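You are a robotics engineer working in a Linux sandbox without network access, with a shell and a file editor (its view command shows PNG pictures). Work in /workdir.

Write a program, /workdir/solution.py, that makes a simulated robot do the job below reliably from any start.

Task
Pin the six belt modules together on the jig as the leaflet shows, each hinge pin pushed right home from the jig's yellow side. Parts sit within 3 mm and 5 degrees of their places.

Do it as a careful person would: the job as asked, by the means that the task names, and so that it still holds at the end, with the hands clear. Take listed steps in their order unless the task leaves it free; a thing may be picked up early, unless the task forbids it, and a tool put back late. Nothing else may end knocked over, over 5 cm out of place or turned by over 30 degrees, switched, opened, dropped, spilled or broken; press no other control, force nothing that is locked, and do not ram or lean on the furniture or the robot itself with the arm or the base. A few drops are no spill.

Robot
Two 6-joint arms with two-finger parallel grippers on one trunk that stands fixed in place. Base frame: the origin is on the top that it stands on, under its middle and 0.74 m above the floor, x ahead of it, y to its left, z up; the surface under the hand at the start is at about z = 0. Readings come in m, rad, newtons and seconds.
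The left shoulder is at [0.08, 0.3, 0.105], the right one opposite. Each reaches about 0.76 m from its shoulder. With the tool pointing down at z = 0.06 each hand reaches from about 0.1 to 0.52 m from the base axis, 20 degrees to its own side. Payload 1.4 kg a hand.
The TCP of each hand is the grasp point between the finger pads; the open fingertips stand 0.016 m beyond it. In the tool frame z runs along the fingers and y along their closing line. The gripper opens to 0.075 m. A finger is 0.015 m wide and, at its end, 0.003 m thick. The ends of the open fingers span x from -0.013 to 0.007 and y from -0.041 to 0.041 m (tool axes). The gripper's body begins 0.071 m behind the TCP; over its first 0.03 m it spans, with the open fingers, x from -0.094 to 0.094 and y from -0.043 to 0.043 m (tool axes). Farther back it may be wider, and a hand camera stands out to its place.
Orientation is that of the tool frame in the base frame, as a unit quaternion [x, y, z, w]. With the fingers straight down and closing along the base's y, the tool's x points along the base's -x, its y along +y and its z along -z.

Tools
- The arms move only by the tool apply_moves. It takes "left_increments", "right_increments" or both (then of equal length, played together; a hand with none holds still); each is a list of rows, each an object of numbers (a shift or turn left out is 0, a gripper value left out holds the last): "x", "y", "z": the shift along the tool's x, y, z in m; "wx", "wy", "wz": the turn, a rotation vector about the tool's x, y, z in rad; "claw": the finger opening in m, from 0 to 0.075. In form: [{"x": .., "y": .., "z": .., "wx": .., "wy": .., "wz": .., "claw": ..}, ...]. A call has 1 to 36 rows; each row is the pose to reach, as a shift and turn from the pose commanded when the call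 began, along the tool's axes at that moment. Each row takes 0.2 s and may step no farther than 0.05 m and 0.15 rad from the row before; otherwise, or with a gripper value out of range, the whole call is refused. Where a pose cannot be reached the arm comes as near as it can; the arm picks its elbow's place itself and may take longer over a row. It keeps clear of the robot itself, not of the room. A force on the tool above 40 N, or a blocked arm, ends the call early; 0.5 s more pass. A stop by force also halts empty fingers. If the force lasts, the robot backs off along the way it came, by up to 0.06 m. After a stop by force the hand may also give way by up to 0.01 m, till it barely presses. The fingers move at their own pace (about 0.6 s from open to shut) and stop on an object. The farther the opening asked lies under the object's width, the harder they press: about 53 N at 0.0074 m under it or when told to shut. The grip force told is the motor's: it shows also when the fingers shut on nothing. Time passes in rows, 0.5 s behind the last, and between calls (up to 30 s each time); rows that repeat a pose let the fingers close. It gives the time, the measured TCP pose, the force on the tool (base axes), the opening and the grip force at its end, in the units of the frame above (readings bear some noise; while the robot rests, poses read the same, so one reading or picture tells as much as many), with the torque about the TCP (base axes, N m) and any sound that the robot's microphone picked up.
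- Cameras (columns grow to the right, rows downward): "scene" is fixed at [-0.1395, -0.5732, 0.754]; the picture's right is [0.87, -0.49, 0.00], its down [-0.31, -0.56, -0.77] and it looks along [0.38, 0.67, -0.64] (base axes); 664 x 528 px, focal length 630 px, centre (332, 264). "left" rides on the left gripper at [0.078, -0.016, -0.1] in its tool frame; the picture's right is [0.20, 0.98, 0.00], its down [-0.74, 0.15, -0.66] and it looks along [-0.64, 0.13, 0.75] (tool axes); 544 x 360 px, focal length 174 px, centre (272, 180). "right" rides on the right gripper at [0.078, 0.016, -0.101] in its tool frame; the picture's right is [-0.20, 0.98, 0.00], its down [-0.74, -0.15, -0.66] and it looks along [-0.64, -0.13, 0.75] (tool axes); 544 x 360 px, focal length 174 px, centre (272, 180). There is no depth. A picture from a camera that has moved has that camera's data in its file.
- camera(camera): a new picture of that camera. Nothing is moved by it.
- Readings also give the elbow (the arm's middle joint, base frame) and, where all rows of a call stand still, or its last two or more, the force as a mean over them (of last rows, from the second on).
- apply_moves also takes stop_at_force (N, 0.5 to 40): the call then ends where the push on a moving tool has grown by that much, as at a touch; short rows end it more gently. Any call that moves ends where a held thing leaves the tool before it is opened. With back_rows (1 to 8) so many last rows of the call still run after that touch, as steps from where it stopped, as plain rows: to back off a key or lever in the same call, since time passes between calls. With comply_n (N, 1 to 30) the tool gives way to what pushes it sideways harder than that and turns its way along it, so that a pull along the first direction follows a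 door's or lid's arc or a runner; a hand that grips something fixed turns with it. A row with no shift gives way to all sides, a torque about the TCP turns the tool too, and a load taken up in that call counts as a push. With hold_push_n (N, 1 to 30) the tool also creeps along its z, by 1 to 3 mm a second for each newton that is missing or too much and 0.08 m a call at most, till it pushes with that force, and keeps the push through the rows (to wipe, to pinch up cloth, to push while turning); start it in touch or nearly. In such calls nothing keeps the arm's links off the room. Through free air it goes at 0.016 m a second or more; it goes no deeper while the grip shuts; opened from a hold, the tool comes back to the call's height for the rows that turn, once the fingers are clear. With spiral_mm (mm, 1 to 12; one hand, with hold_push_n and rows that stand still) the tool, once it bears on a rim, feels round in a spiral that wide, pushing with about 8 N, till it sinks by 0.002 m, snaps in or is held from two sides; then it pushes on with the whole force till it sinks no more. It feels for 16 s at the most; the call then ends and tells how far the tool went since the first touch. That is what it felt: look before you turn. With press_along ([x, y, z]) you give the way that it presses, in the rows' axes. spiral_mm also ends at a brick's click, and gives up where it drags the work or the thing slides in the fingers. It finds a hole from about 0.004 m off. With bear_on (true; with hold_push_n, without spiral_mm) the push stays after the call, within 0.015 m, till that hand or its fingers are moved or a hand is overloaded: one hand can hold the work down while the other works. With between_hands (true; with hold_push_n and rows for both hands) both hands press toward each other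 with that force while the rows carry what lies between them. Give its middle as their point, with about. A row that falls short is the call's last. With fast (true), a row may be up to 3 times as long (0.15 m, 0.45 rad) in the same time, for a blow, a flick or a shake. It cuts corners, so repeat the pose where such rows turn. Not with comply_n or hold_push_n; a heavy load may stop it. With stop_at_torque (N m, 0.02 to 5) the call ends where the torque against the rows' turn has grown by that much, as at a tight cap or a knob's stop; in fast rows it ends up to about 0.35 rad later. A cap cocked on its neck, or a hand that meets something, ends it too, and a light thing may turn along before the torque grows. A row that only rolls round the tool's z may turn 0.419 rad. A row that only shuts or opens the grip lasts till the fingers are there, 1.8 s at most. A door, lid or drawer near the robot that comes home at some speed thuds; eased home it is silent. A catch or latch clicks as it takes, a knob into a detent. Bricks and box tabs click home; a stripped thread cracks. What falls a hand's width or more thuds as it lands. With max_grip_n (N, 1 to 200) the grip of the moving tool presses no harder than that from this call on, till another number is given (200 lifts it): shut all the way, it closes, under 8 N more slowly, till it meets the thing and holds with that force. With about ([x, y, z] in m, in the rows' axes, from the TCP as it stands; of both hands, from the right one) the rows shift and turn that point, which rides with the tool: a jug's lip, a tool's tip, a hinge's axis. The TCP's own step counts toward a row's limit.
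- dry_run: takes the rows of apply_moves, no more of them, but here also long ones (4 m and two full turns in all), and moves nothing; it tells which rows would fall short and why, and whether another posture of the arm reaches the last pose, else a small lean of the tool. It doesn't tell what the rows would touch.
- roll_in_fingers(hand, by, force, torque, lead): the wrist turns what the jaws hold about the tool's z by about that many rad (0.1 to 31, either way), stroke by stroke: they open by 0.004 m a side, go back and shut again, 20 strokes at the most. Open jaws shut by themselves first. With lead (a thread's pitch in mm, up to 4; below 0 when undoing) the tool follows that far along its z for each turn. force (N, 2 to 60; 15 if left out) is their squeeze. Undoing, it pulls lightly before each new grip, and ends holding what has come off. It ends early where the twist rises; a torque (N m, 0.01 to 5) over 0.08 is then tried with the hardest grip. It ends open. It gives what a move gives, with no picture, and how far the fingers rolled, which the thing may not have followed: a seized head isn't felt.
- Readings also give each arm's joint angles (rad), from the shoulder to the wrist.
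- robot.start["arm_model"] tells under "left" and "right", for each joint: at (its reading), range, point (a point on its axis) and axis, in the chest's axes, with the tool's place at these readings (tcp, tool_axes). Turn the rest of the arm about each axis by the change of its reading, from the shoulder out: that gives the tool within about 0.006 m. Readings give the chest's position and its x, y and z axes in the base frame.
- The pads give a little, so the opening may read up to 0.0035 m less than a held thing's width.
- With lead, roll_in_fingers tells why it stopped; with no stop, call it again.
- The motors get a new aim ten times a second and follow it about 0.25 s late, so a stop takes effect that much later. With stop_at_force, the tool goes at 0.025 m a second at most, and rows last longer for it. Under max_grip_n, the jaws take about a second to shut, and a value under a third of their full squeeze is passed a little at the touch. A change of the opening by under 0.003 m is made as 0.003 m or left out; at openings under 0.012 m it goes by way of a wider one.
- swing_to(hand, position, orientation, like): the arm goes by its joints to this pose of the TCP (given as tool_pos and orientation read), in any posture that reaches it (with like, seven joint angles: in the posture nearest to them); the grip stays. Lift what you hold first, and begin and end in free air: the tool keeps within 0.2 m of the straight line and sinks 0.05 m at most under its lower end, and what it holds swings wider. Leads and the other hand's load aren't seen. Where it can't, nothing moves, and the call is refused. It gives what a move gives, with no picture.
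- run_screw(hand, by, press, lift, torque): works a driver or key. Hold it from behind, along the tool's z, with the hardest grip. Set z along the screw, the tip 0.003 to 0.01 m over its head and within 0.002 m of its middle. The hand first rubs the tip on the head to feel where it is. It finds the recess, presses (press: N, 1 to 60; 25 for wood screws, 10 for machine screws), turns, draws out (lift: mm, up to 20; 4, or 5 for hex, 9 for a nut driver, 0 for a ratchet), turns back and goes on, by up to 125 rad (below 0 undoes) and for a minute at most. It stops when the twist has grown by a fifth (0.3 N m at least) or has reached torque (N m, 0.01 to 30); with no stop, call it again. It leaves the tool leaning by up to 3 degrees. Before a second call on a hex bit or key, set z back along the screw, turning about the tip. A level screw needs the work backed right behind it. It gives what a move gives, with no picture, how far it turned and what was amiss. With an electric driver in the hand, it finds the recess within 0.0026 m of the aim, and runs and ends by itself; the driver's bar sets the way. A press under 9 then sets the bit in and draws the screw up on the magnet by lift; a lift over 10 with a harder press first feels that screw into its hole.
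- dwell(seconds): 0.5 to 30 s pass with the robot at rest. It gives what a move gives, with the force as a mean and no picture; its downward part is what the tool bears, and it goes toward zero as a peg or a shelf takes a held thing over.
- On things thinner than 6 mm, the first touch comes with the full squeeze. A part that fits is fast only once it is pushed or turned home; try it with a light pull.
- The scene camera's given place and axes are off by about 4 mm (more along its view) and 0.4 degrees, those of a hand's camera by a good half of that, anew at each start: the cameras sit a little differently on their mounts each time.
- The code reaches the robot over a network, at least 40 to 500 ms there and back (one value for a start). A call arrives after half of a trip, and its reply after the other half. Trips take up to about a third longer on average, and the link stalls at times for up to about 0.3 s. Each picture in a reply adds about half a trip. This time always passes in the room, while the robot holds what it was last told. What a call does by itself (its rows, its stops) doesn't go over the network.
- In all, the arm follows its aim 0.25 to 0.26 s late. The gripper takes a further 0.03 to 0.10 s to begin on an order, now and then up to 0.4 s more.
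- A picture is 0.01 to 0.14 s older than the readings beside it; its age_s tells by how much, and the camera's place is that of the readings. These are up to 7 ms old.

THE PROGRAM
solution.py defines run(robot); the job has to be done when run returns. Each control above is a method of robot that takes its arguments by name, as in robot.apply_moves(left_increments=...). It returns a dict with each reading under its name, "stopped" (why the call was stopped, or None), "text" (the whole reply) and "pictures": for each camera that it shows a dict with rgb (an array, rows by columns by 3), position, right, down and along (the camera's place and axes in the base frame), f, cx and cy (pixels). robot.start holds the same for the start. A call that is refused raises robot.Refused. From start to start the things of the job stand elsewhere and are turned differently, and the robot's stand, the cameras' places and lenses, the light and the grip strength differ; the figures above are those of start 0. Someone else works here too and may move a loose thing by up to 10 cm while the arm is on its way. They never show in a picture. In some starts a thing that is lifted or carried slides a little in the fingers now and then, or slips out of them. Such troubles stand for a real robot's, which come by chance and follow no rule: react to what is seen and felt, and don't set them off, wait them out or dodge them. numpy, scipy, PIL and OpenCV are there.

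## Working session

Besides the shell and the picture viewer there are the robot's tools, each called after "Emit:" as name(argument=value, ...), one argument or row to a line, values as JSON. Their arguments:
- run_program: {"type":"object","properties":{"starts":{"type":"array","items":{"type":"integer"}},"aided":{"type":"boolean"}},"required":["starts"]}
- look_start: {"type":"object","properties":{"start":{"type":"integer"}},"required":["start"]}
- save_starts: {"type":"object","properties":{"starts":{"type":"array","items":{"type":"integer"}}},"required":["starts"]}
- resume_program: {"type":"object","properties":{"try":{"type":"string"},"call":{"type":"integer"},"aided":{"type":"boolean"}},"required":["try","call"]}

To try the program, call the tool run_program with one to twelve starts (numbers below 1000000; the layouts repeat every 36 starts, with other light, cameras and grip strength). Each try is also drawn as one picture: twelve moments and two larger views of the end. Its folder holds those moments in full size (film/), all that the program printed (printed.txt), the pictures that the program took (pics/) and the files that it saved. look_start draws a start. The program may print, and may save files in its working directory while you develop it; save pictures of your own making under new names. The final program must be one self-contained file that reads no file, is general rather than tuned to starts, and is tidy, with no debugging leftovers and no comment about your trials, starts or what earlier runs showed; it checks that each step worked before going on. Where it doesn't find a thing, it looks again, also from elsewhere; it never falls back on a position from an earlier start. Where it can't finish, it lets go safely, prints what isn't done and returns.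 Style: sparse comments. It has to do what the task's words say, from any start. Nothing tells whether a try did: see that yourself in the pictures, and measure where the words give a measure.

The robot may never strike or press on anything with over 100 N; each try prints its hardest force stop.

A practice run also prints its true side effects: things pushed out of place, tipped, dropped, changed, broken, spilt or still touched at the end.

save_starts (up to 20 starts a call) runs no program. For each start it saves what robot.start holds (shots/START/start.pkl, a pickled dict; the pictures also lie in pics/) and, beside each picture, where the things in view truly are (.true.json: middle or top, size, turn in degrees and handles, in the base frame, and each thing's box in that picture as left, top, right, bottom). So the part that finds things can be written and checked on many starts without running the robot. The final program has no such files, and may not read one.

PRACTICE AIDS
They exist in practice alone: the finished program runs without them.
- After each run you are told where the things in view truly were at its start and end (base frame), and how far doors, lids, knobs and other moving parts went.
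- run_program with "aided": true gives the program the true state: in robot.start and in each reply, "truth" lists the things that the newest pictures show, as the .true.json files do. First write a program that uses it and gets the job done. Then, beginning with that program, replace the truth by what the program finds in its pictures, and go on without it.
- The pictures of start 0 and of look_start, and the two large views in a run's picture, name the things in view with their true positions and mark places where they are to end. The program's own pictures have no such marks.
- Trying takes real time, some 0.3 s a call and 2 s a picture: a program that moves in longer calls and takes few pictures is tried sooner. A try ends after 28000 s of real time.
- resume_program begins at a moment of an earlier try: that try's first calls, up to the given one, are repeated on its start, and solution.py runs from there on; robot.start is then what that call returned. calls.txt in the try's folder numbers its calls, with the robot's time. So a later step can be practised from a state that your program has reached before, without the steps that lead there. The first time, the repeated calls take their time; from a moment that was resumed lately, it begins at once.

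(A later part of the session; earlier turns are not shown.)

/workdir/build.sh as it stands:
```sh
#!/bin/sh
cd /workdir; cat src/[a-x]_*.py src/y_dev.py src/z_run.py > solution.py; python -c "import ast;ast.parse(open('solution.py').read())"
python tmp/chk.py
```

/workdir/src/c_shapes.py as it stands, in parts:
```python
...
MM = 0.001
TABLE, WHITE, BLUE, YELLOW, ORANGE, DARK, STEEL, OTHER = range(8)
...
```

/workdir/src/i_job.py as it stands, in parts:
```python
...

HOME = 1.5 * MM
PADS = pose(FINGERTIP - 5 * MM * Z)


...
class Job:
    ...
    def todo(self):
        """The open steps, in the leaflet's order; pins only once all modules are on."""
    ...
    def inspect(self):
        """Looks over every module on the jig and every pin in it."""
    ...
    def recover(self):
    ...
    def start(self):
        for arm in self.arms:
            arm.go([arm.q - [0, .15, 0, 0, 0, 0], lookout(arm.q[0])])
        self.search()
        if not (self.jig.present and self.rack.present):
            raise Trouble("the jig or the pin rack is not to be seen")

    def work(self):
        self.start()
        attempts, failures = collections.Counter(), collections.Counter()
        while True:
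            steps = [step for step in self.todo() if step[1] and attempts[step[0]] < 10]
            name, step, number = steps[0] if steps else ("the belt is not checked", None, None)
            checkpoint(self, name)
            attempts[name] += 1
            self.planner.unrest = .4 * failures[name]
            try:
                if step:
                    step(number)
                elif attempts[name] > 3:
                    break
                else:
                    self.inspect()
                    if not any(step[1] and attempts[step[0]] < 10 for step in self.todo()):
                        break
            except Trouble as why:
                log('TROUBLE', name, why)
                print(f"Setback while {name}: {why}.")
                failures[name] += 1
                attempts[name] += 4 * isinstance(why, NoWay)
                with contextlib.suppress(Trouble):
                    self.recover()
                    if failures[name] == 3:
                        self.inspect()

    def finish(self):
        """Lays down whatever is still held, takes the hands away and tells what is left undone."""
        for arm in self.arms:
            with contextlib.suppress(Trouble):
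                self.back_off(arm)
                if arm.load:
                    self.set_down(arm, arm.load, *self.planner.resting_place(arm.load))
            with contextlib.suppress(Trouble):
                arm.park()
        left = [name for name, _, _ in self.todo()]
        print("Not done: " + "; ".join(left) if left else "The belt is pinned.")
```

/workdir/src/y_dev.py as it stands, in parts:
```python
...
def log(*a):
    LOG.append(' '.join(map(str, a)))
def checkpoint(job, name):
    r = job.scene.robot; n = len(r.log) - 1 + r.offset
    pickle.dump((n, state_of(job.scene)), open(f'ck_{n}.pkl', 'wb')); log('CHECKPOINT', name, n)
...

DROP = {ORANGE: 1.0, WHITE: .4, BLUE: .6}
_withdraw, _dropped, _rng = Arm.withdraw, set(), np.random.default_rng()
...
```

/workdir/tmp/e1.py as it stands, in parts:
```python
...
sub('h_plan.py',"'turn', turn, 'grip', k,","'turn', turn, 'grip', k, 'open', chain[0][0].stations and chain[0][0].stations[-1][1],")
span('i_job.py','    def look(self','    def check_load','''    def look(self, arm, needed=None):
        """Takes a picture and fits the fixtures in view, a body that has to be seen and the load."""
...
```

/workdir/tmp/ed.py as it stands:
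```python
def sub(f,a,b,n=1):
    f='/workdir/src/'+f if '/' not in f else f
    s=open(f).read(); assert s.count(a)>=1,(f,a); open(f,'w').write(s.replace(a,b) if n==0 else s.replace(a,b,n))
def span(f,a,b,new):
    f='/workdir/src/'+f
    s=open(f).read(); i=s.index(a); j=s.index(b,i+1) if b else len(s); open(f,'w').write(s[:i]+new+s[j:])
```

Emit:
run_program(
  starts=[361,362,363,365,366,369,370,372],
  aided=true,
)

```text
start 361: the program ran to its end; ended at 1203 s after 617 calls; force stops 0; side effects: none; picture: runs/041_start361/film.png
truly, at the start (base frame, m): belt module middle [0.116, 0.112, 0.008], turned -112.0 degrees; flight module middle [0.525, 0.203, 0.022], turned 113.0 degrees; belt module middle [0.419, 0.126, 0.008], turned -92.0 degrees; belt module middle [0.319, 0.247, 0.008], turned -65.0 degrees; flight module middle [0.232, 0.43, 0.022], turned -1.0 degrees; belt module middle [0.359, 0.425, 0.008], turned -37.0 degrees; hinge pin middle [0.267, -0.253, 0.021], turned -90.0 degrees; hinge pin middle [0.267, -0.298, 0.021], turned -90.0 degrees; hinge pin middle [0.267, -0.339, 0.021], turned -90.0 degrees; hinge pin middle [0.267, -0.384, 0.021], turned -90.0 degrees; hinge pin middle [0.267, -0.425, 0.021], turned -90.0 degrees; leaflet middle [0.512, -0.169, 0.133], turned -75.0 degrees
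truly, at the end (base frame, m): belt module middle [0.255, -0.069, 0.044], turned -90.0 degrees; flight module middle [0.255, -0.107, 0.058], turned 90.0 degrees; belt module middle [0.255, -0.145, 0.044], turned -90.0 degrees; belt module middle [0.255, 0.045, 0.044], turned -89.0 degrees; flight module middle [0.255, 0.007, 0.058], turned -88.0 degrees; belt module middle [0.255, -0.031, 0.044], turned -89.0 degrees; hinge pin middle [0.25, 0.026, 0.044], turned -88.0 degrees; hinge pin middle [0.25, -0.05, 0.044], turned -89.0 degrees; hinge pin middle [0.249, -0.126, 0.044], turned -90.0 degrees; hinge pin middle [0.25, -0.088, 0.044], turned -90.0 degrees
Setback while module 2 is not on the jig: dropped on purpose.
Setback while module 4 is not on the jig: dropped on purpose.
Setback while module 5 is not on the jig: dropped on purpose.
Setback while pin 5 is not home: dropped on purpose.
Setback while pin 5 is not home: dropped on purpose.
Setback while pin 5 is not home: dropped on purpose.
Setback while pin 3 is not home: dropped on purpose.
Setback while pin 1 is not home: dropped on purpose.
The belt is pinned.
troubles 8 odd 0 calls 618

start 362: the program ran to its end; ended at 1122 s after 570 calls; force stops 0; side effects: none; picture: runs/041_start362/film.png
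truly, at the start (base frame, m): belt module middle [0.157, 0.082, 0.008], turned -170.0 degrees; flight module middle [0.298, 0.348, 0.022], turned -14.0 degrees; belt module middle [0.337, 0.239, 0.008], turned 81.0 degrees; belt module middle [0.213, 0.291, 0.008], turned 68.0 degrees; flight module middle [0.17, 0.472, 0.022], turned 45.0 degrees; belt module middle [0.45, 0.331, 0.008], turned 30.0 degrees; hinge pin middle [0.267, -0.153, 0.021], turned -90.0 degrees; hinge pin middle [0.267, -0.239, 0.021], turned -90.0 degrees; hinge pin middle [0.267, -0.284, 0.021], turned -90.0 degrees; hinge pin middle [0.267, -0.325, 0.021], turned -90.0 degrees; leaflet middle [0.521, 0.009, 0.133], turned -91.0 degrees
truly, at the end (base frame, m): belt module middle [0.255, 0.069, 0.044], turned -89.0 degrees; flight module middle [0.255, 0.107, 0.058], turned -89.0 degrees; belt module middle [0.255, 0.145, 0.044], turned 91.0 degrees; belt module middle [0.255, -0.045, 0.044], turned -90.0 degrees; flight module middle [0.255, -0.007, 0.058], turned -88.0 degrees; belt module middle [0.255, 0.031, 0.044], turned -89.0 degrees; hinge pin middle [0.25, 0.126, 0.044], turned -89.0 degrees; hinge pin middle [0.25, 0.05, 0.044], turned -89.0 degrees; hinge pin middle [0.25, -0.026, 0.044], turned -88.0 degrees; hinge pin middle [0.25, 0.012, 0.044], turned -88.0 degrees
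Setback while module 2 is not on the jig: dropped on purpose.
Setback while module 3 is not on the jig: dropped on purpose.
Setback while module 5 is not on the jig: dropped on purpose.
Setback while pin 1 is not home: dropped on purpose.
Setback while pin 2 is not home: dropped on purpose.
Setback while pin 3 is not home: dropped on purpose.
Setback while pin 4 is not home: dropped on purpose.
Setback while pin 4 is not home: dropped on purpose.
The belt is pinned.
troubles 8 odd 0 calls 571

start 363: the program ran to its end; ended at 1287 s after 550 calls; force stops 0; side effects: none; picture: runs/041_start363/film.png
truly, at the start (base frame, m): belt module middle [0.115, -0.134, 0.008], turned -116.0 degrees; flight module middle [0.253, 0.104, 0.022], turned -89.0 degrees; belt module middle [0.304, -0.12, 0.008], turned -137.0 degrees; belt module middle [0.273, -0.01, 0.008], turned -171.0 degrees; flight module middle [0.135, 0.163, 0.022], turned 179.0 degrees; belt module middle [0.368, 0.107, 0.008], turned 17.0 degrees; hinge pin middle [0.217, -0.403, 0.021], turned -90.0 degrees; hinge pin middle [0.217, -0.448, 0.021], turned -90.0 degrees; hinge pin middle [0.217, -0.489, 0.021], turned -90.0 degrees; hinge pin middle [0.217, -0.534, 0.021], turned -90.0 degrees; hinge pin middle [0.217, -0.575, 0.021], turned -90.0 degrees; leaflet middle [0.503, -0.192, 0.133], turned -86.0 degrees
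truly, at the end (base frame, m): belt module middle [0.205, -0.295, 0.044], turned 90.0 degrees; flight module middle [0.205, -0.143, 0.058], turned -89.0 degrees; belt module middle [0.205, -0.105, 0.044], turned -88.0 degrees; belt module middle [0.205, -0.181, 0.044], turned -90.0 degrees; flight module middle [0.205, -0.257, 0.058], turned -90.0 degrees; belt module middle [0.205, -0.219, 0.044], turned 90.0 degrees; hinge pin middle [0.2, -0.124, 0.044], turned 93.0 degrees; hinge pin middle [0.2, -0.162, 0.044], turned -90.0 degrees; hinge pin middle [0.2, -0.238, 0.044], turned -90.0 degrees; hinge pin middle [0.2, -0.276, 0.044], turned -90.0 degrees; hinge pin middle [0.2, -0.2, 0.044], turned -90.0 degrees
Setback while pin 5 is not home: dropped on purpose.
Setback while pin 5 is not home: dropped on purpose.
Setback while pin 4 is not home: dropped on purpose.
Setback while pin 4 is not home: dropped on purpose.
Setback while pin 1 is not home: dropped on purpose.
The belt is pinned.
troubles 5 odd 0 calls 551

start 365: the program ran to its end; ended at 1797 s after 798 calls; force stops 0; side effects: none; picture: runs/041_start365/film.png
truly, at the start (base frame, m): belt module middle [0.157, -0.003, 0.008], turned -57.0 degrees; flight module middle [0.363, 0.103, 0.022], turned 163.0 degrees; belt module middle [0.351, 0.009, 0.008], turned -85.0 degrees; belt module middle [0.268, 0.119, 0.008], turned -71.0 degrees; flight module middle [0.096, 0.097, 0.022], turned 31.0 degrees; belt module middle [0.33, 0.24, 0.008], turned 123.0 degrees; hinge pin middle [0.267, -0.353, 0.021], turned -90.0 degrees; hinge pin middle [0.267, -0.398, 0.021], turned -90.0 degrees; hinge pin middle [0.267, -0.439, 0.021], turned -90.0 degrees; hinge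 pin middle [0.267, -0.484, 0.021], turned -90.0 degrees; hinge pin middle [0.267, -0.525, 0.021], turned -90.0 degrees
truly, at the end (base frame, m): belt module middle [0.255, -0.131, 0.044], turned -89.0 degrees; flight module middle [0.255, -0.093, 0.058], turned 90.0 degrees; belt module middle [0.255, -0.055, 0.044], turned -88.0 degrees; belt module middle [0.255, -0.169, 0.044], turned -89.0 degrees; flight module middle [0.255, -0.207, 0.058], turned 91.0 degrees; belt module middle [0.255, -0.245, 0.044], turned -90.0 degrees; hinge pin middle [0.25, -0.188, 0.044], turned 91.0 degrees; hinge pin middle [0.249, -0.226, 0.044], turned -90.0 degrees; hinge pin middle [0.25, -0.074, 0.044], turned -88.0 degrees; hinge pin middle [0.249, -0.112, 0.044], turned 90.0 degrees; hinge pin middle [0.25, -0.15, 0.044], turned 91.0 degrees
Setback while module 1 is not on the jig: dropped on purpose.
Setback while module 2 is not on the jig: dropped on purpose.
Setback while module 3 is not on the jig: dropped on purpose.
Setback while module 5 is not on the jig: dropped on purpose.
Setback while pin 5 is not home: dropped on purpose.
Setback while pin 5 is not home: dropped on purpose.
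Setback while pin 5 is not home: dropped on purpose.
Setback while pin 5 is not home: dropped on purpose.
Setback while pin 5 is not home: dropped on purpose.
Setback while pin 3 is not home: the fingers met something beside a part.
The belt is pinned.
troubles 10 odd 0 calls 799

start 366: the program ran to its end; ended at 1662 s after 801 calls; force stops 0; side effects: none; picture: runs/041_start366/film.png
truly, at the start (base frame, m): belt module middle [0.227, 0.017, 0.008], turned 54.0 degrees; flight module middle [0.331, 0.104, 0.022], turned 158.0 degrees; belt module middle [0.379, -0.014, 0.008], turned -84.0 degrees; belt module middle [0.12, 0.142, 0.008], turned -174.0 degrees; flight module middle [0.33, 0.248, 0.022], turned 170.0 degrees; belt module middle [0.471, 0.193, 0.008], turned -107.0 degrees; hinge pin middle [0.267, -0.403, 0.021], turned -90.0 degrees; hinge pin middle [0.267, -0.448, 0.021], turned -90.0 degrees; hinge pin middle [0.267, -0.489, 0.021], turned -90.0 degrees; hinge pin middle [0.267, -0.534, 0.021], turned -90.0 degrees; hinge pin middle [0.267, -0.575, 0.021], turned -90.0 degrees; leaflet middle [0.495, -0.312, 0.133], turned -91.0 degrees
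truly, at the end (base frame, m): flight module middle [0.255, -0.257, 0.058], turned -90.0 degrees; belt module middle [0.255, -0.295, 0.044], turned 90.0 degrees
Setback while module 2 is not on the jig: dropped on purpose.
Setback while module 3 is not on the jig: dropped on purpose.
Setback while module 5 is not on the jig: dropped on purpose.
Setback while pin 5 is not home: dropped on purpose.
Setback while pin 5 is not home: dropped on purpose.
Setback while pin 5 is not home: dropped on purpose.
Setback while pin 5 is not home: dropped on purpose.
Setback while pin 3 is not home: the fingers did not close on the part.
Setback while pin 3 is not home: the fingers did not close on the part.
Setback while pin 2 is not home: the fingers did not close on the part.
Setback while pin 1 is not home: no pin is to be seen.
Setback while pin 1 is not home: dropped on purpose.
The belt is pinned.
troubles 12 odd 0 calls 802

start 369: the program ran to its end; ended at 1344 s after 636 calls; force stops 0; side effects: none; picture: runs/041_start369/film.png
truly, at the start (base frame, m): belt module middle [0.144, 0.409, 0.008], turned -43.0 degrees; flight module middle [0.294, 0.498, 0.022], turned -90.0 degrees; belt module middle [0.357, 0.336, 0.008], turned 82.0 degrees; belt module middle [0.121, 0.557, 0.008], turned -126.0 degrees; flight module middle [0.185, 0.658, 0.022], turned -136.0 degrees; belt module middle [0.355, 0.592, 0.008], turned -96.0 degrees; hinge pin middle [0.267, 0.047, 0.021], turned -90.0 degrees; hinge pin middle [0.267, 0.002, 0.021], turned -90.0 degrees; hinge pin middle [0.267, -0.039, 0.021], turned -90.0 degrees; hinge pin middle [0.267, -0.084, 0.021], turned -90.0 degrees; hinge pin middle [0.267, -0.125, 0.021], turned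 -90.0 degrees
truly, at the end (base frame, m): belt module middle [0.255, 0.155, 0.044], turned -89.0 degrees; flight module middle [0.255, 0.307, 0.058], turned 91.0 degrees; belt module middle [0.255, 0.269, 0.044], turned -89.0 degrees; belt module middle [0.255, 0.231, 0.044], turned 92.0 degrees; flight module middle [0.255, 0.193, 0.058], turned 92.0 degrees; belt module middle [0.255, 0.345, 0.044], turned -88.0 degrees; hinge pin middle [0.25, 0.174, 0.044], turned -89.0 degrees; hinge pin middle [0.25, 0.326, 0.044], turned 93.0 degrees; hinge pin middle [0.249, 0.288, 0.044], turned -89.0 degrees; hinge pin middle [0.25, 0.25, 0.044], turned -89.0 degrees; hinge pin middle [0.25, 0.212, 0.044], turned -88.0 degrees
Setback while module 1 is not on the jig: something is not where it was.
Setback while module 3 is not on the jig: dropped on purpose.
Setback while module 5 is not on the jig: dropped on purpose.
Setback while pin 2 is not home: dropped on purpose.
Setback while pin 2 is not home: dropped on purpose.
Setback while pin 2 is not home: dropped on purpose.
Setback while pin 2 is not home: dropped on purpose.
Setback while pin 2 is not home: dropped on purpose.
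The belt is pinned.
troubles 8 odd 0 calls 637

start 370: the program ran to its end; ended at 1428 s after 687 calls; force stops 0; side effects: none; picture: runs/041_start370/film.png
truly, at the start (base frame, m): belt module middle [0.163, 0.14, 0.008], turned -76.0 degrees; flight module middle [0.381, 0.394, 0.022], turned -94.0 degrees; belt module middle [0.226, 0.313, 0.008], turned -104.0 degrees; belt module middle [0.223, 0.396, 0.008], turned 79.0 degrees; flight module middle [0.092, 0.494, 0.022], turned 160.0 degrees; belt module middle [0.476, 0.381, 0.008], turned -142.0 degrees; hinge pin middle [0.267, -0.153, 0.021], turned -90.0 degrees; hinge pin middle [0.267, -0.198, 0.021], turned -90.0 degrees; hinge pin middle [0.267, -0.239, 0.021], turned -90.0 degrees; hinge pin middle [0.267, -0.284, 0.021], turned -90.0 degrees; hinge pin middle [0.267, -0.325, 0.021], turned -90.0 degrees; leaflet middle [0.53, 0.001, 0.133], turned -95.0 degrees
truly, at the end (base frame, m): belt module middle [0.255, -0.045, 0.044], turned -90.0 degrees; belt module middle [0.255, 0.031, 0.044], turned 92.0 degrees; belt module middle [0.255, 0.145, 0.044], turned -89.0 degrees; flight module middle [0.255, -0.007, 0.058], turned -90.0 degrees; belt module middle [0.255, 0.069, 0.044], turned 91.0 degrees; hinge pin middle [0.25, 0.012, 0.044], turned 91.0 degrees; hinge pin middle [0.25, 0.088, 0.044], turned 91.0 degrees; hinge pin middle [0.249, 0.05, 0.044], turned -88.0 degrees; hinge pin middle [0.25, -0.026, 0.044], turned 94.0 degrees
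Setback while module 2 is not on the jig: dropped on purpose.
Setback while module 3 is not on the jig: something is not where it was.
Setback while module 3 is not on the jig: dropped on purpose.
Setback while pin 1 is not home: dropped on purpose.
Setback while pin 1 is not home: dropped on purpose.
Setback while pin 1 is not home: dropped on purpose.
Setback while pin 3 is not home: dropped on purpose.
Setback while pin 5 is not home: dropped on purpose.
The belt is pinned.
troubles 8 odd 0 calls 688

start 372: the program ran to its end; ended at 1196 s after 607 calls; force stops 0; side effects: none; picture: runs/041_start372/film.png
truly, at the start (base frame, m): belt module middle [0.196, 0.025, 0.008], turned 4.0 degrees; flight module middle [0.382, 0.098, 0.022], turned 2.0 degrees; belt module middle [0.381, 0.014, 0.008], turned -58.0 degrees; belt module middle [0.124, 0.126, 0.008], turned -170.0 degrees; flight module middle [0.153, 0.22, 0.022], turned -18.0 degrees; belt module middle [0.316, 0.236, 0.008], turned -136.0 degrees; hinge pin middle [0.267, -0.403, 0.021], turned -90.0 degrees; hinge pin middle [0.267, -0.448, 0.021], turned -90.0 degrees; hinge pin middle [0.267, -0.489, 0.021], turned -90.0 degrees; hinge pin middle [0.267, -0.534, 0.021], turned -90.0 degrees; hinge pin middle [0.267, -0.575, 0.021], turned -90.0 degrees
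truly, at the end (base frame, m): belt module middle [0.255, -0.181, 0.044], turned -90.0 degrees; belt module middle [0.255, -0.219, 0.044], turned -90.0 degrees; flight module middle [0.255, -0.257, 0.058], turned -90.0 degrees; belt module middle [0.255, -0.295, 0.044], turned -90.0 degrees; hinge pin middle [0.25, -0.276, 0.044], turned -90.0 degrees; hinge pin middle [0.25, -0.2, 0.044], turned 90.0 degrees; hinge pin middle [0.25, -0.238, 0.044], turned -90.0 degrees
Setback while module 2 is not on the jig: dropped on purpose.
Setback while module 6 is not on the jig: dropped on purpose.
Setback while pin 5 is not home: dropped on purpose.
Setback while pin 4 is not home: dropped on purpose.
Setback while pin 4 is not home: dropped on purpose.
Setback while pin 4 is not home: dropped on purpose.
Setback while pin 2 is not home: dropped on purpose.
The belt is pinned.
troubles 7 odd 0 calls 608
```

```bash
cd /workdir; for d in runs/041_*; do echo $d; grep 'FOUND 4\|TROUBLE.*\(fingers\|seen\)' $d/log.txt | cut -c1-170; done
```

```text
runs/041_start361
   FOUND 4 [ 345.9 -350.     4.1] yaw -172 pitch -4 truth hinge pin [ 340. -353.    5.] -170.0 [-0.006, 0.015]
   FOUND 4 [ 271.7 -380.3   20.6] yaw -89 pitch 0 truth hinge pin [ 266. -383.   21.] -90.0 [0.014, 0.028]
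   FOUND 4 [ 287.7 -194.6    7.8] yaw -91 pitch -6 truth hinge pin [ 287. -200.    9.] -94.0 [-0.003, 0.021]
   FOUND 4 [ 271.1 -336.9   20.6] yaw -89 pitch 0 truth hinge pin [ 267. -340.   21.] -90.0 [0.014, 0.028]
   FOUND 4 [ 270.5 -295.8   20.6] yaw -89 pitch 0 truth hinge pin [ 267. -297.   21.] -90.0 [0.014, 0.028]
runs/041_start362
   FOUND 4 [ 280.6 -146.4   20.6] yaw -88 pitch 0 truth hinge pin [ 267. -154.   21.] -90.0 [0.012, 0.029]
   FOUND 4 [ 282.1 -190.9   20.6] yaw -89 pitch -0 truth hinge pin [ 266. -197.   21.] -91.0 [0.014, 0.028]
   FOUND 4 [ 284.  -230.7   20.6] yaw -88 pitch 0 truth hinge pin [ 265. -235.   25.] -89.0 [0.018, 0.032]
   FOUND 4 [ 258.4 -277.    18.3] yaw -93 pitch 24 truth hinge pin [ 241. -283.   18.] -89.0 [-0.002, 0.039]
   FOUND 4 [ 286.7 -317.8   20.6] yaw -88 pitch 0 truth hinge pin [ 265. -326.   21.] -90.0 [0.014, 0.028]
runs/041_start363
   FOUND 4 [ 226.9 -589.3   19.3] yaw -92 pitch -4 truth hinge pin [ 216. -592.   21.] 88.0 [0.012, 0.029]
   FOUND 4 [ 220.1 -530.1   22.9] yaw -87 pitch 7 truth hinge pin [ 210. -533.   21.] -91.0 [0.014, 0.028]
   FOUND 4 [ 225.5 -445.1   20.6] yaw -89 pitch 0 truth hinge pin [ 212. -448.   21.] -90.0 [0.012, 0.03]
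   FOUND 4 [ 226.7 -486.3   20.6] yaw -89 pitch -0 truth hinge pin [ 214. -490.   21.] -89.0 [0.014, 0.028]
   FOUND 4 [ 232.8 -361.3    4.1] yaw -94 pitch -4 truth hinge pin [ 224. -363.    5.] 76.0 [-0.005, 0.014]
runs/041_start365
   FOUND 4 [ 233.1 -476.7   18.7] yaw -93 pitch 25 truth hinge pin [ 244. -473.   20.] -85.0 [-0.002, 0.041]
   FOUND 4 [ 219.3 -503.    15. ] yaw -76 pitch 12 truth hinge pin [ 228. -500.   15.] 155.0 [-0.002, 0.032]
   FOUND 4 [ 251.4 -531.3   21.4] yaw -103 pitch -9 truth hinge pin [ 263. -527.   23.] -104.0 [0.011, 0.034]
   FOUND 4 [ 260.1 -400.9   20.6] yaw -91 pitch 0 truth hinge pin [ 266. -397.   21.] -90.0 [0.014, 0.028]
   FOUND 4 [ 260.2 -356.    20.6] yaw -91 pitch 0 truth hinge pin [ 266. -353.   21.] 90.0 [0.014, 0.028]
TROUBLE pin 3 is not home the fingers met something beside a part
   FOUND 4 [ 218.1 -503.7   14.6] yaw -74 pitch 16 truth hinge pin [ 228. -500.   15.] 155.0 [-0.002, 0.032]
runs/041_start366
   FOUND 4 [ 257.5 -484.8   23.4] yaw -110 pitch 10 truth hinge pin [ 257. -480.   23.] -118.0 [0.009, 0.037]
   FOUND 4 [ 266.3 -578.8   20.6] yaw -90 pitch -0 truth hinge pin [ 267. -576.   21.] -90.0 [0.014, 0.028]
   FOUND 4 [ 237.  -461.2   25.5] yaw -62 pitch 36 truth hinge pin [ 241. -460.   19.] 82.0 [-0.003, 0.04]
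   FOUND 4 [ 263.3 -516.    21.7] yaw -89 pitch -0 truth hinge pin [ 264. -512.   21.] 91.0 [0.012, 0.029]
TROUBLE pin 3 is not home the fingers did not close on the part
   FOUND 4 [ 241.4 -459.9   19.5] yaw -71 pitch 29 truth hinge pin [ 241. -454.   22.] 48.0 [-0.002, 0.045]
TROUBLE pin 3 is not home the fingers did not close on the part
TROUBLE pin 2 is not home the fingers did not close on the part
   FOUND 4 [ 236.5 -460.7   17.5] yaw -45 pitch 22 truth hinge pin [ 237. -457.   18.] -49.0 [-0.002, 0.037]
TROUBLE pin 1 is not home no pin is to be seen
   FOUND 4 [ 198.6 -407.     4.1] yaw -70 pitch -4 truth hinge pin [ 198. -403.    5.] -69.0 [-0.005, 0.015]
   FOUND 4 [ 195.2 -407.9    4.1] yaw -69 pitch -4 truth hinge pin [ 194. -404.    5.] -69.0 [-0.005, 0.014]
runs/041_start369
   FOUND 4 [279.   36.4  24.2] yaw -92 pitch 6 truth hinge pin [266.  46.  21.] -90.0 [0.012, 0.029]
   FOUND 4 [277.2 -48.   20.6] yaw -91 pitch 0 truth hinge pin [267. -40.  21.] -90.0 [0.014, 0.028]
   FOUND 4 [275.6 -93.   20.6] yaw -91 pitch 0 truth hinge pin [267. -84.  21.] -90.0 [0.014, 0.028]
   FOUND 4 [ 274.5 -134.5   20.6] yaw -91 pitch 0 truth hinge pin [ 267. -126.   21.] -90.0 [0.014, 0.028]
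   FOUND 4 [278.1   0.6  21.1] yaw -101 pitch -6 truth hinge pin [267.   8.  24.] -61.0 [0.014, 0.033]
runs/041_start370
   FOUND 4 [ 253.2 -201.    23.1] yaw -95 pitch 5 truth hinge pin [ 263. -199.   22.] 84.0 [0.012, 0.033]
   FOUND 4 [ 226.8 -185.8   14.2] yaw -109 pitch 21 truth hinge pin [ 238. -183.   17.] 68.0 [-0.001, 0.036]
   FOUND 4 [ 255.1 -238.5   24. ] yaw -91 pitch -4 truth hinge pin [ 266. -235.   25.] -90.0 [0.018, 0.032]
   FOUND 4 [ 256.9 -287.2   20.6] yaw -91 pitch -0 truth hinge pin [ 266. -283.   21.] -91.0 [0.014, 0.028]
   FOUND 4 [ 422.  -379.1    4. ] yaw 70 pitch -4 truth hinge pin [ 430. -374.    5.] 86.0 [-0.004, 0.014]
runs/041_start372
   FOUND 4 [ 268.5 -446.8   20.6] yaw -89 pitch 0 truth hinge pin [ 264. -447.   21.] -89.0 [0.014, 0.028]
   FOUND 4 [ 268.4 -487.9   20.6] yaw -90 pitch 0 truth hinge pin [ 266. -490.   21.] 89.0 [0.014, 0.028]
   FOUND 4 [ 439.2 -586.     4.1] yaw -269 pitch -4 truth hinge pin [ 438. -590.    5.] -89.0 [-0.005, 0.015]
   FOUND 4 [ 267.9 -532.7   20.6] yaw -90 pitch -0 truth hinge pin [ 263. -534.   21.] -90.0 [0.013, 0.029]
   FOUND 4 [ 266.8 -401.7   20.6] yaw -89 pitch 0 truth hinge pin [ 261. -404.   21.] -88.0 [0.014, 0.028]
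```

```bash
cd /workdir && python - <<'E'
import sys; sys.path.insert(0,'tmp')
from ed import *
span('i_job.py', "    def work(self):", "    def finish(self):", '''    def work(self):
        self.start()
        attempts, failures, fewest = collections.Counter(), collections.Counter(), len(self.todo())

        def doable():
            return [(name, step, number) for name, step, number in self.todo() if step and attempts[name] < PATIENCE]

        while True:
            if len(self.todo()) < fewest:
                fewest = len(self.todo())
                attempts &= collections.Counter(dict.fromkeys(attempts, PATIENCE - 2))
            name, step, number = (doable() or [("the belt is not checked", None, None)])[0]
            checkpoint(self, name)
            attempts[name] += 1
            self.planner.unrest = .4 * failures[name]
            try:
                if step:
                    step(number)
                elif attempts[name] > 3:
                    break
                else:
                    self.inspect()
                    if not doable():
                        break
            except Trouble as why:
                log('TROUBLE', name, why)
                print(f"Setback while {name}: {why}.")
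                failures[name] += 1
                attempts[name] += 4 * isinstance(why, NoWay)
                with contextlib.suppress(Trouble):
                    self.recover()
                    if failures[name] == 3:
                        self.inspect()

''')
sub('i_job.py', '''                fewest = len(self.todo())
                attempts &= collections.Counter(dict.fromkeys(attempts, PATIENCE - 2))
''', '''                fewest = len(self.todo())
                for name in attempts:
                    attempts[name] = min(attempts[name], PATIENCE - 2)
''')
sub('i_job.py', "HOME = 1.5 * MM\n", "HOME = 1.5 * MM\nPATIENCE = 10       # attempts at one step; each step that gets done gives the others two more\n")
sub('y_dev.py', "DROP = {ORANGE: 1.0, WHITE: .4, BLUE: .6}", "DROP = None")
E
./build.sh
```

```text
(no output)
```

Emit:
run_program(
  starts=[396,432,468,399,435,415,451,422,458,424,460,418],
  aided=true,
)

```text
start 396: the program ran to its end; ended at 1115 s after 462 calls; force stops 0; side effects: none; picture: runs/042_start396/film.png
truly, at the start (base frame, m): belt module middle [0.175, 0.423, 0.008], turned -173.0 degrees; flight module middle [0.296, 0.485, 0.022], turned -102.0 degrees; belt module middle [0.293, 0.366, 0.008], turned -65.0 degrees; belt module middle [0.129, 0.554, 0.008], turned 1.0 degrees; flight module middle [0.034, 0.626, 0.022], turned 70.0 degrees; belt module middle [0.327, 0.648, 0.008], turned 112.0 degrees; hinge pin middle [0.217, -0.003, 0.021], turned -90.0 degrees; hinge pin middle [0.217, -0.048, 0.021], turned -90.0 degrees; hinge pin middle [0.217, -0.089, 0.021], turned -90.0 degrees; hinge pin middle [0.217, -0.134, 0.021], turned -90.0 degrees; hinge pin middle [0.217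, -0.175, 0.021], turned -90.0 degrees; leaflet middle [0.462, 0.191, 0.133], turned -84.0 degrees
truly, at the end (base frame, m): belt module middle [0.205, 0.105, 0.044], turned 91.0 degrees; flight module middle [0.205, 0.257, 0.058], turned 91.0 degrees; belt module middle [0.205, 0.219, 0.044], turned 91.0 degrees; belt module middle [0.205, 0.181, 0.044], turned 91.0 degrees; flight module middle [0.205, 0.143, 0.058], turned -88.0 degrees; belt module middle [0.205, 0.295, 0.044], turned -89.0 degrees; hinge pin middle [0.2, 0.276, 0.044], turned -89.0 degrees; hinge pin middle [0.199, 0.238, 0.044], turned -89.0 degrees; hinge pin middle [0.2, 0.2, 0.044], turned -89.0 degrees; hinge pin middle [0.2, 0.162, 0.044], turned -88.0 degrees; hinge pin middle [0.2, 0.124, 0.044], turned -88.0 degrees
Setback while pin 1 is not home: a pin does not go home.
The belt is pinned.
troubles 1 odd 0 calls 463

start 432: the program ran to its end; ended at 987 s after 462 calls; force stops 0; side effects: none; picture: runs/042_start432/film.png
truly, at the start (base frame, m): belt module middle [0.175, 0.423, 0.008], turned -173.0 degrees; flight module middle [0.296, 0.485, 0.022], turned -102.0 degrees; belt module middle [0.293, 0.366, 0.008], turned -65.0 degrees; flight module middle [0.034, 0.626, 0.022], turned 70.0 degrees; belt module middle [0.327, 0.648, 0.008], turned 112.0 degrees; hinge pin middle [0.217, -0.003, 0.021], turned -90.0 degrees; hinge pin middle [0.217, -0.048, 0.021], turned -90.0 degrees; hinge pin middle [0.217, -0.089, 0.021], turned -90.0 degrees; hinge pin middle [0.217, -0.134, 0.021], turned -90.0 degrees; leaflet middle [0.462, 0.191, 0.133], turned -84.0 degrees
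truly, at the end (base frame, m): belt module middle [0.205, 0.105, 0.044], turned 90.0 degrees; flight module middle [0.205, 0.257, 0.058], turned 91.0 degrees; belt module middle [0.205, 0.219, 0.044], turned 92.0 degrees; belt module middle [0.205, 0.295, 0.044], turned 91.0 degrees; flight module middle [0.205, 0.143, 0.058], turned -88.0 degrees; belt module middle [0.205, 0.181, 0.044], turned -89.0 degrees; hinge pin middle [0.2, 0.276, 0.044], turned -89.0 degrees; hinge pin middle [0.199, 0.238, 0.044], turned -89.0 degrees; hinge pin middle [0.2, 0.2, 0.044], turned -89.0 degrees; hinge pin middle [0.2, 0.124, 0.044], turned 91.0 degrees; hinge pin middle [0.2, 0.162, 0.044], turned -88.0 degrees
Setback while pin 1 is not home: a pin does not go home.
Setback while pin 4 is not home: the left arm fell short: stopped in row 7 (left hand): the held thing left the tool; the commanded pose is now the measured one.
The belt is pinned.
troubles 2 odd 1 calls 463

start 468: the program ran to its end; ended at 1098 s after 412 calls; force stops 0; side effects: none; picture: runs/042_start468/film.png
truly, at the start (base frame, m): belt module middle [0.175, 0.423, 0.008], turned -173.0 degrees; flight module middle [0.296, 0.485, 0.022], turned -102.0 degrees; belt module middle [0.293, 0.366, 0.008], turned -65.0 degrees; belt module middle [0.129, 0.554, 0.008], turned 1.0 degrees; flight module middle [0.034, 0.626, 0.022], turned 70.0 degrees; belt module middle [0.327, 0.648, 0.008], turned 112.0 degrees; hinge pin middle [0.217, -0.003, 0.021], turned -90.0 degrees; hinge pin middle [0.217, -0.048, 0.021], turned -90.0 degrees; hinge pin middle [0.217, -0.089, 0.021], turned -90.0 degrees; hinge pin middle [0.217, -0.134, 0.021], turned -90.0 degrees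; hinge pin middle [0.217, -0.175, 0.021], turned -90.0 degrees; leaflet middle [0.462, 0.191, 0.133], turned -84.0 degrees
truly, at the end (base frame, m): belt module middle [0.205, 0.105, 0.044], turned 90.0 degrees; flight module middle [0.205, 0.257, 0.058], turned 91.0 degrees; belt module middle [0.205, 0.295, 0.044], turned -90.0 degrees; belt module middle [0.205, 0.219, 0.044], turned 91.0 degrees; flight module middle [0.205, 0.143, 0.058], turned -88.0 degrees; belt module middle [0.205, 0.181, 0.044], turned -90.0 degrees; hinge pin middle [0.199, 0.238, 0.044], turned -89.0 degrees; hinge pin middle [0.2, 0.2, 0.044], turned -89.0 degrees; hinge pin middle [0.199, 0.162, 0.044], turned -89.0 degrees; hinge pin middle [0.2, 0.124, 0.044], turned -89.0 degrees; hinge pin middle [0.217, -0.175, 0.021], turned -90.0 degrees
Setback while pin 1 is not home: the right arm fell short: out of reach.
Setback while pin 1 is not home: the right arm fell short: out of reach.
Setback while pin 1 is not home: no hand can bring a part to its place.
Setback while pin 1 is not home: no hand can bring a part to its place.
Setback while pin 1 is not home: no hand can bring a part to its place.
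Setback while pin 1 is not home: no hand can bring a part to its place.
Setback while pin 1 is not home: no hand can bring a part to its place.
Not done: pin 1 is not home
troubles 7 odd 2 calls 413

start 399: the program ran to its end; ended at 989 s after 459 calls; force stops 0; side effects: none; picture: runs/042_start399/film.png
truly, at the start (base frame, m): belt module middle [0.115, -0.134, 0.008], turned -116.0 degrees; flight module middle [0.253, 0.104, 0.022], turned -89.0 degrees; belt module middle [0.304, -0.12, 0.008], turned -137.0 degrees; belt module middle [0.273, -0.01, 0.008], turned -171.0 degrees; flight module middle [0.135, 0.163, 0.022], turned 179.0 degrees; belt module middle [0.368, 0.107, 0.008], turned 17.0 degrees; hinge pin middle [0.217, -0.403, 0.021], turned -90.0 degrees; hinge pin middle [0.217, -0.448, 0.021], turned -90.0 degrees; hinge pin middle [0.217, -0.489, 0.021], turned -90.0 degrees; hinge pin middle [0.217, -0.534, 0.021], turned -90.0 degrees; hinge pin middle [0.217, -0.575, 0.021], turned -90.0 degrees; leaflet middle [0.503, -0.192, 0.133], turned -86.0 degrees
truly, at the end (base frame, m): belt module middle [0.205, -0.295, 0.044], turned 89.0 degrees; flight module middle [0.205, -0.143, 0.058], turned -89.0 degrees; belt module middle [0.205, -0.105, 0.044], turned -88.0 degrees; belt module middle [0.205, -0.181, 0.044], turned -90.0 degrees; flight module middle [0.205, -0.257, 0.058], turned -91.0 degrees; belt module middle [0.205, -0.219, 0.044], turned 89.0 degrees; hinge pin middle [0.2, -0.124, 0.044], turned -89.0 degrees; hinge pin middle [0.2, -0.162, 0.044], turned -90.0 degrees; hinge pin middle [0.2, -0.2, 0.044], turned -90.0 degrees; hinge pin middle [0.199, -0.238, 0.044], turned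 -91.0 degrees; hinge pin middle [0.199, -0.276, 0.044], turned -91.0 degrees
The belt is pinned.
troubles 0 odd 0 calls 460

start 435: the program ran to its end; ended at 893 s after 440 calls; force stops 0; side effects: none; picture: runs/042_start435/film.png
truly, at the start (base frame, m): belt module middle [0.115, -0.134, 0.008], turned -116.0 degrees; flight module middle [0.253, 0.104, 0.022], turned -89.0 degrees; belt module middle [0.304, -0.12, 0.008], turned -137.0 degrees; belt module middle [0.273, -0.01, 0.008], turned -171.0 degrees; flight module middle [0.135, 0.163, 0.022], turned 179.0 degrees; belt module middle [0.368, 0.107, 0.008], turned 17.0 degrees; hinge pin middle [0.217, -0.403, 0.021], turned -90.0 degrees; hinge pin middle [0.217, -0.448, 0.021], turned -90.0 degrees; hinge pin middle [0.217, -0.489, 0.021], turned -90.0 degrees; hinge pin middle [0.217, -0.534, 0.021], turned -90.0 degrees; hinge pin middle [0.217, -0.575, 0.021], turned -90.0 degrees; leaflet middle [0.503, -0.192, 0.133], turned -86.0 degrees
truly, at the end (base frame, m): belt module middle [0.205, -0.295, 0.044], turned 90.0 degrees; flight module middle [0.205, -0.143, 0.058], turned -90.0 degrees; belt module middle [0.205, -0.181, 0.044], turned -89.0 degrees; flight module middle [0.205, -0.257, 0.058], turned -91.0 degrees; belt module middle [0.205, -0.219, 0.044], turned 89.0 degrees; hinge pin middle [0.199, -0.238, 0.044], turned -91.0 degrees; hinge pin middle [0.2, -0.2, 0.044], turned -90.0 degrees; hinge pin middle [0.2, -0.162, 0.044], turned -89.0 degrees; hinge pin middle [0.199, -0.276, 0.044], turned 90.0 degrees
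Setback while pin 5 is not home: a pin is not in its hinge.
The belt is pinned.
troubles 1 odd 0 calls 441

start 415: the program ran to its end; ended at 1130 s after 534 calls; force stops 0; side effects: none; picture: runs/042_start415/film.png
truly, at the start (base frame, m): belt module middle [0.216, -0.009, 0.008], turned 138.0 degrees; flight module middle [0.109, -0.021, 0.022], turned 142.0 degrees; belt module middle [0.331, -0.056, 0.008], turned -5.0 degrees; belt module middle [0.048, 0.111, 0.008], turned 170.0 degrees; flight module middle [0.317, 0.085, 0.022], turned 26.0 degrees; belt module middle [0.31, 0.239, 0.008], turned -18.0 degrees; hinge pin middle [0.217, -0.453, 0.021], turned -90.0 degrees; hinge pin middle [0.217, -0.498, 0.021], turned -90.0 degrees; hinge pin middle [0.217, -0.539, 0.021], turned -90.0 degrees; hinge pin middle [0.217, -0.584, 0.021], turned -90.0 degrees; hinge pin middle [0.217, -0.625, 0.021], turned -90.0 degrees; leaflet middle [0.501, -0.299, 0.133], turned -95.0 degrees
truly, at the end (base frame, m): belt module middle [0.205, -0.155, 0.044], turned 92.0 degrees; flight module middle [0.205, -0.307, 0.058], turned 90.0 degrees; belt module middle [0.205, -0.269, 0.044], turned -90.0 degrees; belt module middle [0.205, -0.231, 0.044], turned -90.0 degrees; flight module middle [0.205, -0.193, 0.058], turned 90.0 degrees; belt module middle [0.205, -0.345, 0.044], turned 91.0 degrees; hinge pin middle [0.2, -0.212, 0.044], turned -90.0 degrees; hinge pin middle [0.2, -0.25, 0.044], turned -90.0 degrees; hinge pin middle [0.199, -0.288, 0.044], turned -90.0 degrees; hinge pin middle [0.199, -0.326, 0.044], turned -90.0 degrees; hinge pin middle [0.2, -0.174, 0.044], turned -89.0 degrees
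Setback while module 3 is not on the jig: something is not where it was.
The belt is pinned.
troubles 1 odd 0 calls 535

start 451: the program ran to its end; ended at 1163 s after 546 calls; force stops 0; side effects: none; picture: runs/042_start451/film.png
truly, at the start (base frame, m): belt module middle [0.216, -0.009, 0.008], turned 138.0 degrees; flight module middle [0.109, -0.021, 0.022], turned 142.0 degrees; belt module middle [0.331, -0.056, 0.008], turned -5.0 degrees; belt module middle [0.048, 0.111, 0.008], turned 170.0 degrees; flight module middle [0.317, 0.085, 0.022], turned 26.0 degrees; belt module middle [0.31, 0.239, 0.008], turned -18.0 degrees; hinge pin middle [0.217, -0.453, 0.021], turned -90.0 degrees; hinge pin middle [0.217, -0.498, 0.021], turned -90.0 degrees; hinge pin middle [0.217, -0.539, 0.021], turned -90.0 degrees; hinge pin middle [0.217, -0.584, 0.021], turned -90.0 degrees; hinge pin middle [0.217, -0.625, 0.021], turned -90.0 degrees; leaflet middle [0.501, -0.299, 0.133], turned -95.0 degrees
truly, at the end (base frame, m): belt module middle [0.205, -0.155, 0.044], turned 92.0 degrees; flight module middle [0.205, -0.307, 0.058], turned 91.0 degrees; belt module middle [0.205, -0.231, 0.044], turned 91.0 degrees; belt module middle [0.205, -0.269, 0.044], turned 90.0 degrees; flight module middle [0.205, -0.193, 0.058], turned 91.0 degrees; belt module middle [0.205, -0.345, 0.044], turned 91.0 degrees; hinge pin middle [0.2, -0.174, 0.044], turned -89.0 degrees; hinge pin middle [0.2, -0.25, 0.044], turned -89.0 degrees; hinge pin middle [0.2, -0.212, 0.044], turned -89.0 degrees; hinge pin middle [0.2, -0.288, 0.044], turned -89.0 degrees; hinge pin middle [0.2, -0.326, 0.044], turned -89.0 degrees
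Setback while pin 3 is not home: a part is not in the fingers as it was.
The belt is pinned.
troubles 1 odd 0 calls 547

start 422: the program ran to its end; ended at 986 s after 461 calls; force stops 0; side effects: none; picture: runs/042_start422/film.png
truly, at the start (base frame, m): belt module middle [0.108, -0.003, 0.008], turned -45.0 degrees; flight module middle [0.264, 0.09, 0.022], turned 176.0 degrees; belt module middle [0.294, -0.066, 0.008], turned -69.0 degrees; belt module middle [0.1, 0.124, 0.008], turned -100.0 degrees; flight module middle [0.216, 0.293, 0.022], turned -78.0 degrees; belt module middle [0.39, 0.17, 0.008], turned -66.0 degrees; hinge pin middle [0.217, -0.403, 0.021], turned -90.0 degrees; hinge pin middle [0.217, -0.448, 0.021], turned -90.0 degrees; hinge pin middle [0.217, -0.489, 0.021], turned -90.0 degrees; hinge pin middle [0.217, -0.534, 0.021], turned -90.0 degrees; hinge pin middle [0.217, -0.575, 0.021], turned -90.0 degrees; leaflet middle [0.49, -0.246, 0.133], turned -80.0 degrees
truly, at the end (base frame, m): belt module middle [0.205, -0.295, 0.044], turned -90.0 degrees; flight module middle [0.205, -0.143, 0.058], turned -90.0 degrees; belt module middle [0.205, -0.105, 0.044], turned -88.0 degrees; belt module middle [0.205, -0.219, 0.044], turned -89.0 degrees; flight module middle [0.205, -0.257, 0.058], turned -89.0 degrees; belt module middle [0.205, -0.181, 0.044], turned -89.0 degrees; hinge pin middle [0.2, -0.124, 0.044], turned -89.0 degrees; hinge pin middle [0.2, -0.162, 0.044], turned -90.0 degrees; hinge pin middle [0.199, -0.2, 0.044], turned -89.0 degrees; hinge pin middle [0.2, -0.276, 0.044], turned -90.0 degrees; hinge pin middle [0.2, -0.238, 0.044], turned -89.0 degrees
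The belt is pinned.
troubles 0 odd 0 calls 462

start 458: the program ran to its end; ended at 1025 s after 468 calls; force stops 0; side effects: none; picture: runs/042_start458/film.png
truly, at the start (base frame, m): belt module middle [0.108, -0.003, 0.008], turned -45.0 degrees; flight module middle [0.264, 0.09, 0.022], turned 176.0 degrees; belt module middle [0.294, -0.066, 0.008], turned -69.0 degrees; belt module middle [0.1, 0.124, 0.008], turned -100.0 degrees; flight module middle [0.216, 0.293, 0.022], turned -78.0 degrees; belt module middle [0.39, 0.17, 0.008], turned -66.0 degrees; hinge pin middle [0.217, -0.403, 0.021], turned -90.0 degrees; hinge pin middle [0.217, -0.448, 0.021], turned -90.0 degrees; hinge pin middle [0.217, -0.489, 0.021], turned -90.0 degrees; hinge pin middle [0.217, -0.534, 0.021], turned -90.0 degrees; hinge pin middle [0.217, -0.575, 0.021], turned -90.0 degrees; leaflet middle [0.49, -0.246, 0.133], turned -80.0 degrees
truly, at the end (base frame, m): belt module middle [0.205, -0.295, 0.044], turned -90.0 degrees; flight module middle [0.205, -0.143, 0.058], turned -90.0 degrees; belt module middle [0.205, -0.105, 0.044], turned -88.0 degrees; belt module middle [0.205, -0.219, 0.044], turned -90.0 degrees; flight module middle [0.205, -0.257, 0.058], turned -90.0 degrees; belt module middle [0.205, -0.181, 0.044], turned -90.0 degrees; hinge pin middle [0.2, -0.124, 0.044], turned -89.0 degrees; hinge pin middle [0.2, -0.162, 0.044], turned -90.0 degrees; hinge pin middle [0.2, -0.2, 0.044], turned -90.0 degrees; hinge pin middle [0.2, -0.276, 0.044], turned -90.0 degrees; hinge pin middle [0.2, -0.238, 0.044], turned -90.0 degrees
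The belt is pinned.
troubles 0 odd 0 calls 469

start 424: the program ran to its end; ended at 997 s after 455 calls; force stops 0; side effects: none; picture: runs/042_start424/film.png
truly, at the start (base frame, m): belt module middle [0.061, -0.151, 0.008], turned 49.0 degrees; flight module middle [0.27, 0.047, 0.022], turned -6.0 degrees; belt module middle [0.274, -0.035, 0.008], turned 73.0 degrees; belt module middle [0.099, -0.027, 0.008], turned 48.0 degrees; flight module middle [0.183, 0.163, 0.022], turned 99.0 degrees; belt module middle [0.402, 0.192, 0.008], turned -171.0 degrees; hinge pin middle [0.217, -0.403, 0.021], turned -90.0 degrees; hinge pin middle [0.217, -0.448, 0.021], turned -90.0 degrees; hinge pin middle [0.217, -0.489, 0.021], turned -90.0 degrees; hinge pin middle [0.217, -0.534, 0.021], turned -90.0 degrees; hinge pin middle [0.217, -0.575, 0.021], turned -90.0 degrees; leaflet middle [0.414, -0.31, 0.133], turned -101.0 degrees
truly, at the end (base frame, m): belt module middle [0.205, -0.295, 0.044], turned -90.0 degrees; flight module middle [0.205, -0.143, 0.058], turned 91.0 degrees; belt module middle [0.205, -0.105, 0.044], turned 92.0 degrees; belt module middle [0.205, -0.219, 0.044], turned -90.0 degrees; flight module middle [0.205, -0.257, 0.058], turned 90.0 degrees; belt module middle [0.205, -0.181, 0.044], turned 90.0 degrees; hinge pin middle [0.2, -0.124, 0.044], turned -89.0 degrees; hinge pin middle [0.2, -0.162, 0.044], turned -89.0 degrees; hinge pin middle [0.2, -0.2, 0.044], turned -90.0 degrees; hinge pin middle [0.2, -0.276, 0.044], turned -90.0 degrees; hinge pin middle [0.2, -0.238, 0.044], turned -90.0 degrees
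The belt is pinned.
troubles 0 odd 0 calls 456

start 460: the program ran to its end; ended at 957 s after 458 calls; force stops 0; side effects: none; picture: runs/042_start460/film.png
truly, at the start (base frame, m): belt module middle [0.061, -0.151, 0.008], turned 49.0 degrees; flight module middle [0.27, 0.047, 0.022], turned -6.0 degrees; belt module middle [0.274, -0.035, 0.008], turned 73.0 degrees; belt module middle [0.099, -0.027, 0.008], turned 48.0 degrees; flight module middle [0.183, 0.163, 0.022], turned 99.0 degrees; belt module middle [0.402, 0.192, 0.008], turned -171.0 degrees; hinge pin middle [0.217, -0.403, 0.021], turned -90.0 degrees; hinge pin middle [0.217, -0.448, 0.021], turned -90.0 degrees; hinge pin middle [0.217, -0.489, 0.021], turned -90.0 degrees; hinge pin middle [0.217, -0.534, 0.021], turned -90.0 degrees; hinge pin middle [0.217, -0.575, 0.021], turned -90.0 degrees; leaflet middle [0.414, -0.31, 0.133], turned -101.0 degrees
truly, at the end (base frame, m): belt module middle [0.205, -0.295, 0.044], turned -90.0 degrees; flight module middle [0.205, -0.143, 0.058], turned 91.0 degrees; belt module middle [0.205, -0.105, 0.044], turned 92.0 degrees; belt module middle [0.205, -0.219, 0.044], turned 90.0 degrees; flight module middle [0.205, -0.257, 0.058], turned 90.0 degrees; belt module middle [0.205, -0.181, 0.044], turned 90.0 degrees; hinge pin middle [0.2, -0.124, 0.044], turned -89.0 degrees; hinge pin middle [0.199, -0.162, 0.044], turned -90.0 degrees; hinge pin middle [0.2, -0.2, 0.044], turned -90.0 degrees; hinge pin middle [0.2, -0.276, 0.044], turned -90.0 degrees; hinge pin middle [0.199, -0.238, 0.044], turned -90.0 degrees
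Setback while module 1 is not on the jig: something is not where it was.
The belt is pinned.
troubles 1 odd 0 calls 459

start 418: the program ran to its end; ended at 892 s after 406 calls; force stops 0; side effects: none; picture: runs/042_start418/film.png
truly, at the start (base frame, m): belt module middle [0.186, 0.456, 0.008], turned 155.0 degrees; flight module middle [0.445, 0.523, 0.022], turned -137.0 degrees; belt module middle [0.299, 0.476, 0.008], turned 78.0 degrees; belt module middle [0.251, 0.586, 0.008], turned -23.0 degrees; flight module middle [0.085, 0.747, 0.022], turned -170.0 degrees; belt module middle [0.251, 0.701, 0.008], turned 134.0 degrees; hinge pin middle [0.267, 0.047, 0.021], turned -90.0 degrees; hinge pin middle [0.267, 0.002, 0.021], turned -90.0 degrees; hinge pin middle [0.267, -0.039, 0.021], turned -90.0 degrees; hinge pin middle [0.267, -0.084, 0.021], turned -90.0 degrees; hinge pin middle [0.267, -0.125, 0.021], turned -90.0 degrees
truly, at the end (base frame, m): belt module middle [0.255, 0.269, 0.044], turned 91.0 degrees; flight module middle [0.255, 0.193, 0.058], turned 92.0 degrees; belt module middle [0.255, 0.231, 0.044], turned -89.0 degrees; belt module middle [0.255, 0.345, 0.044], turned -88.0 degrees; flight module middle [0.255, 0.307, 0.058], turned -89.0 degrees; belt module middle [0.255, 0.155, 0.044], turned 90.0 degrees; hinge pin middle [0.249, 0.288, 0.044], turned -89.0 degrees; hinge pin middle [0.25, 0.326, 0.044], turned -89.0 degrees; hinge pin middle [0.25, 0.25, 0.044], turned -89.0 degrees; hinge pin middle [0.25, 0.212, 0.044], turned -88.0 degrees; hinge pin middle [0.25, 0.174, 0.044], turned -89.0 degrees
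The belt is pinned.
troubles 0 odd 0 calls 407
```

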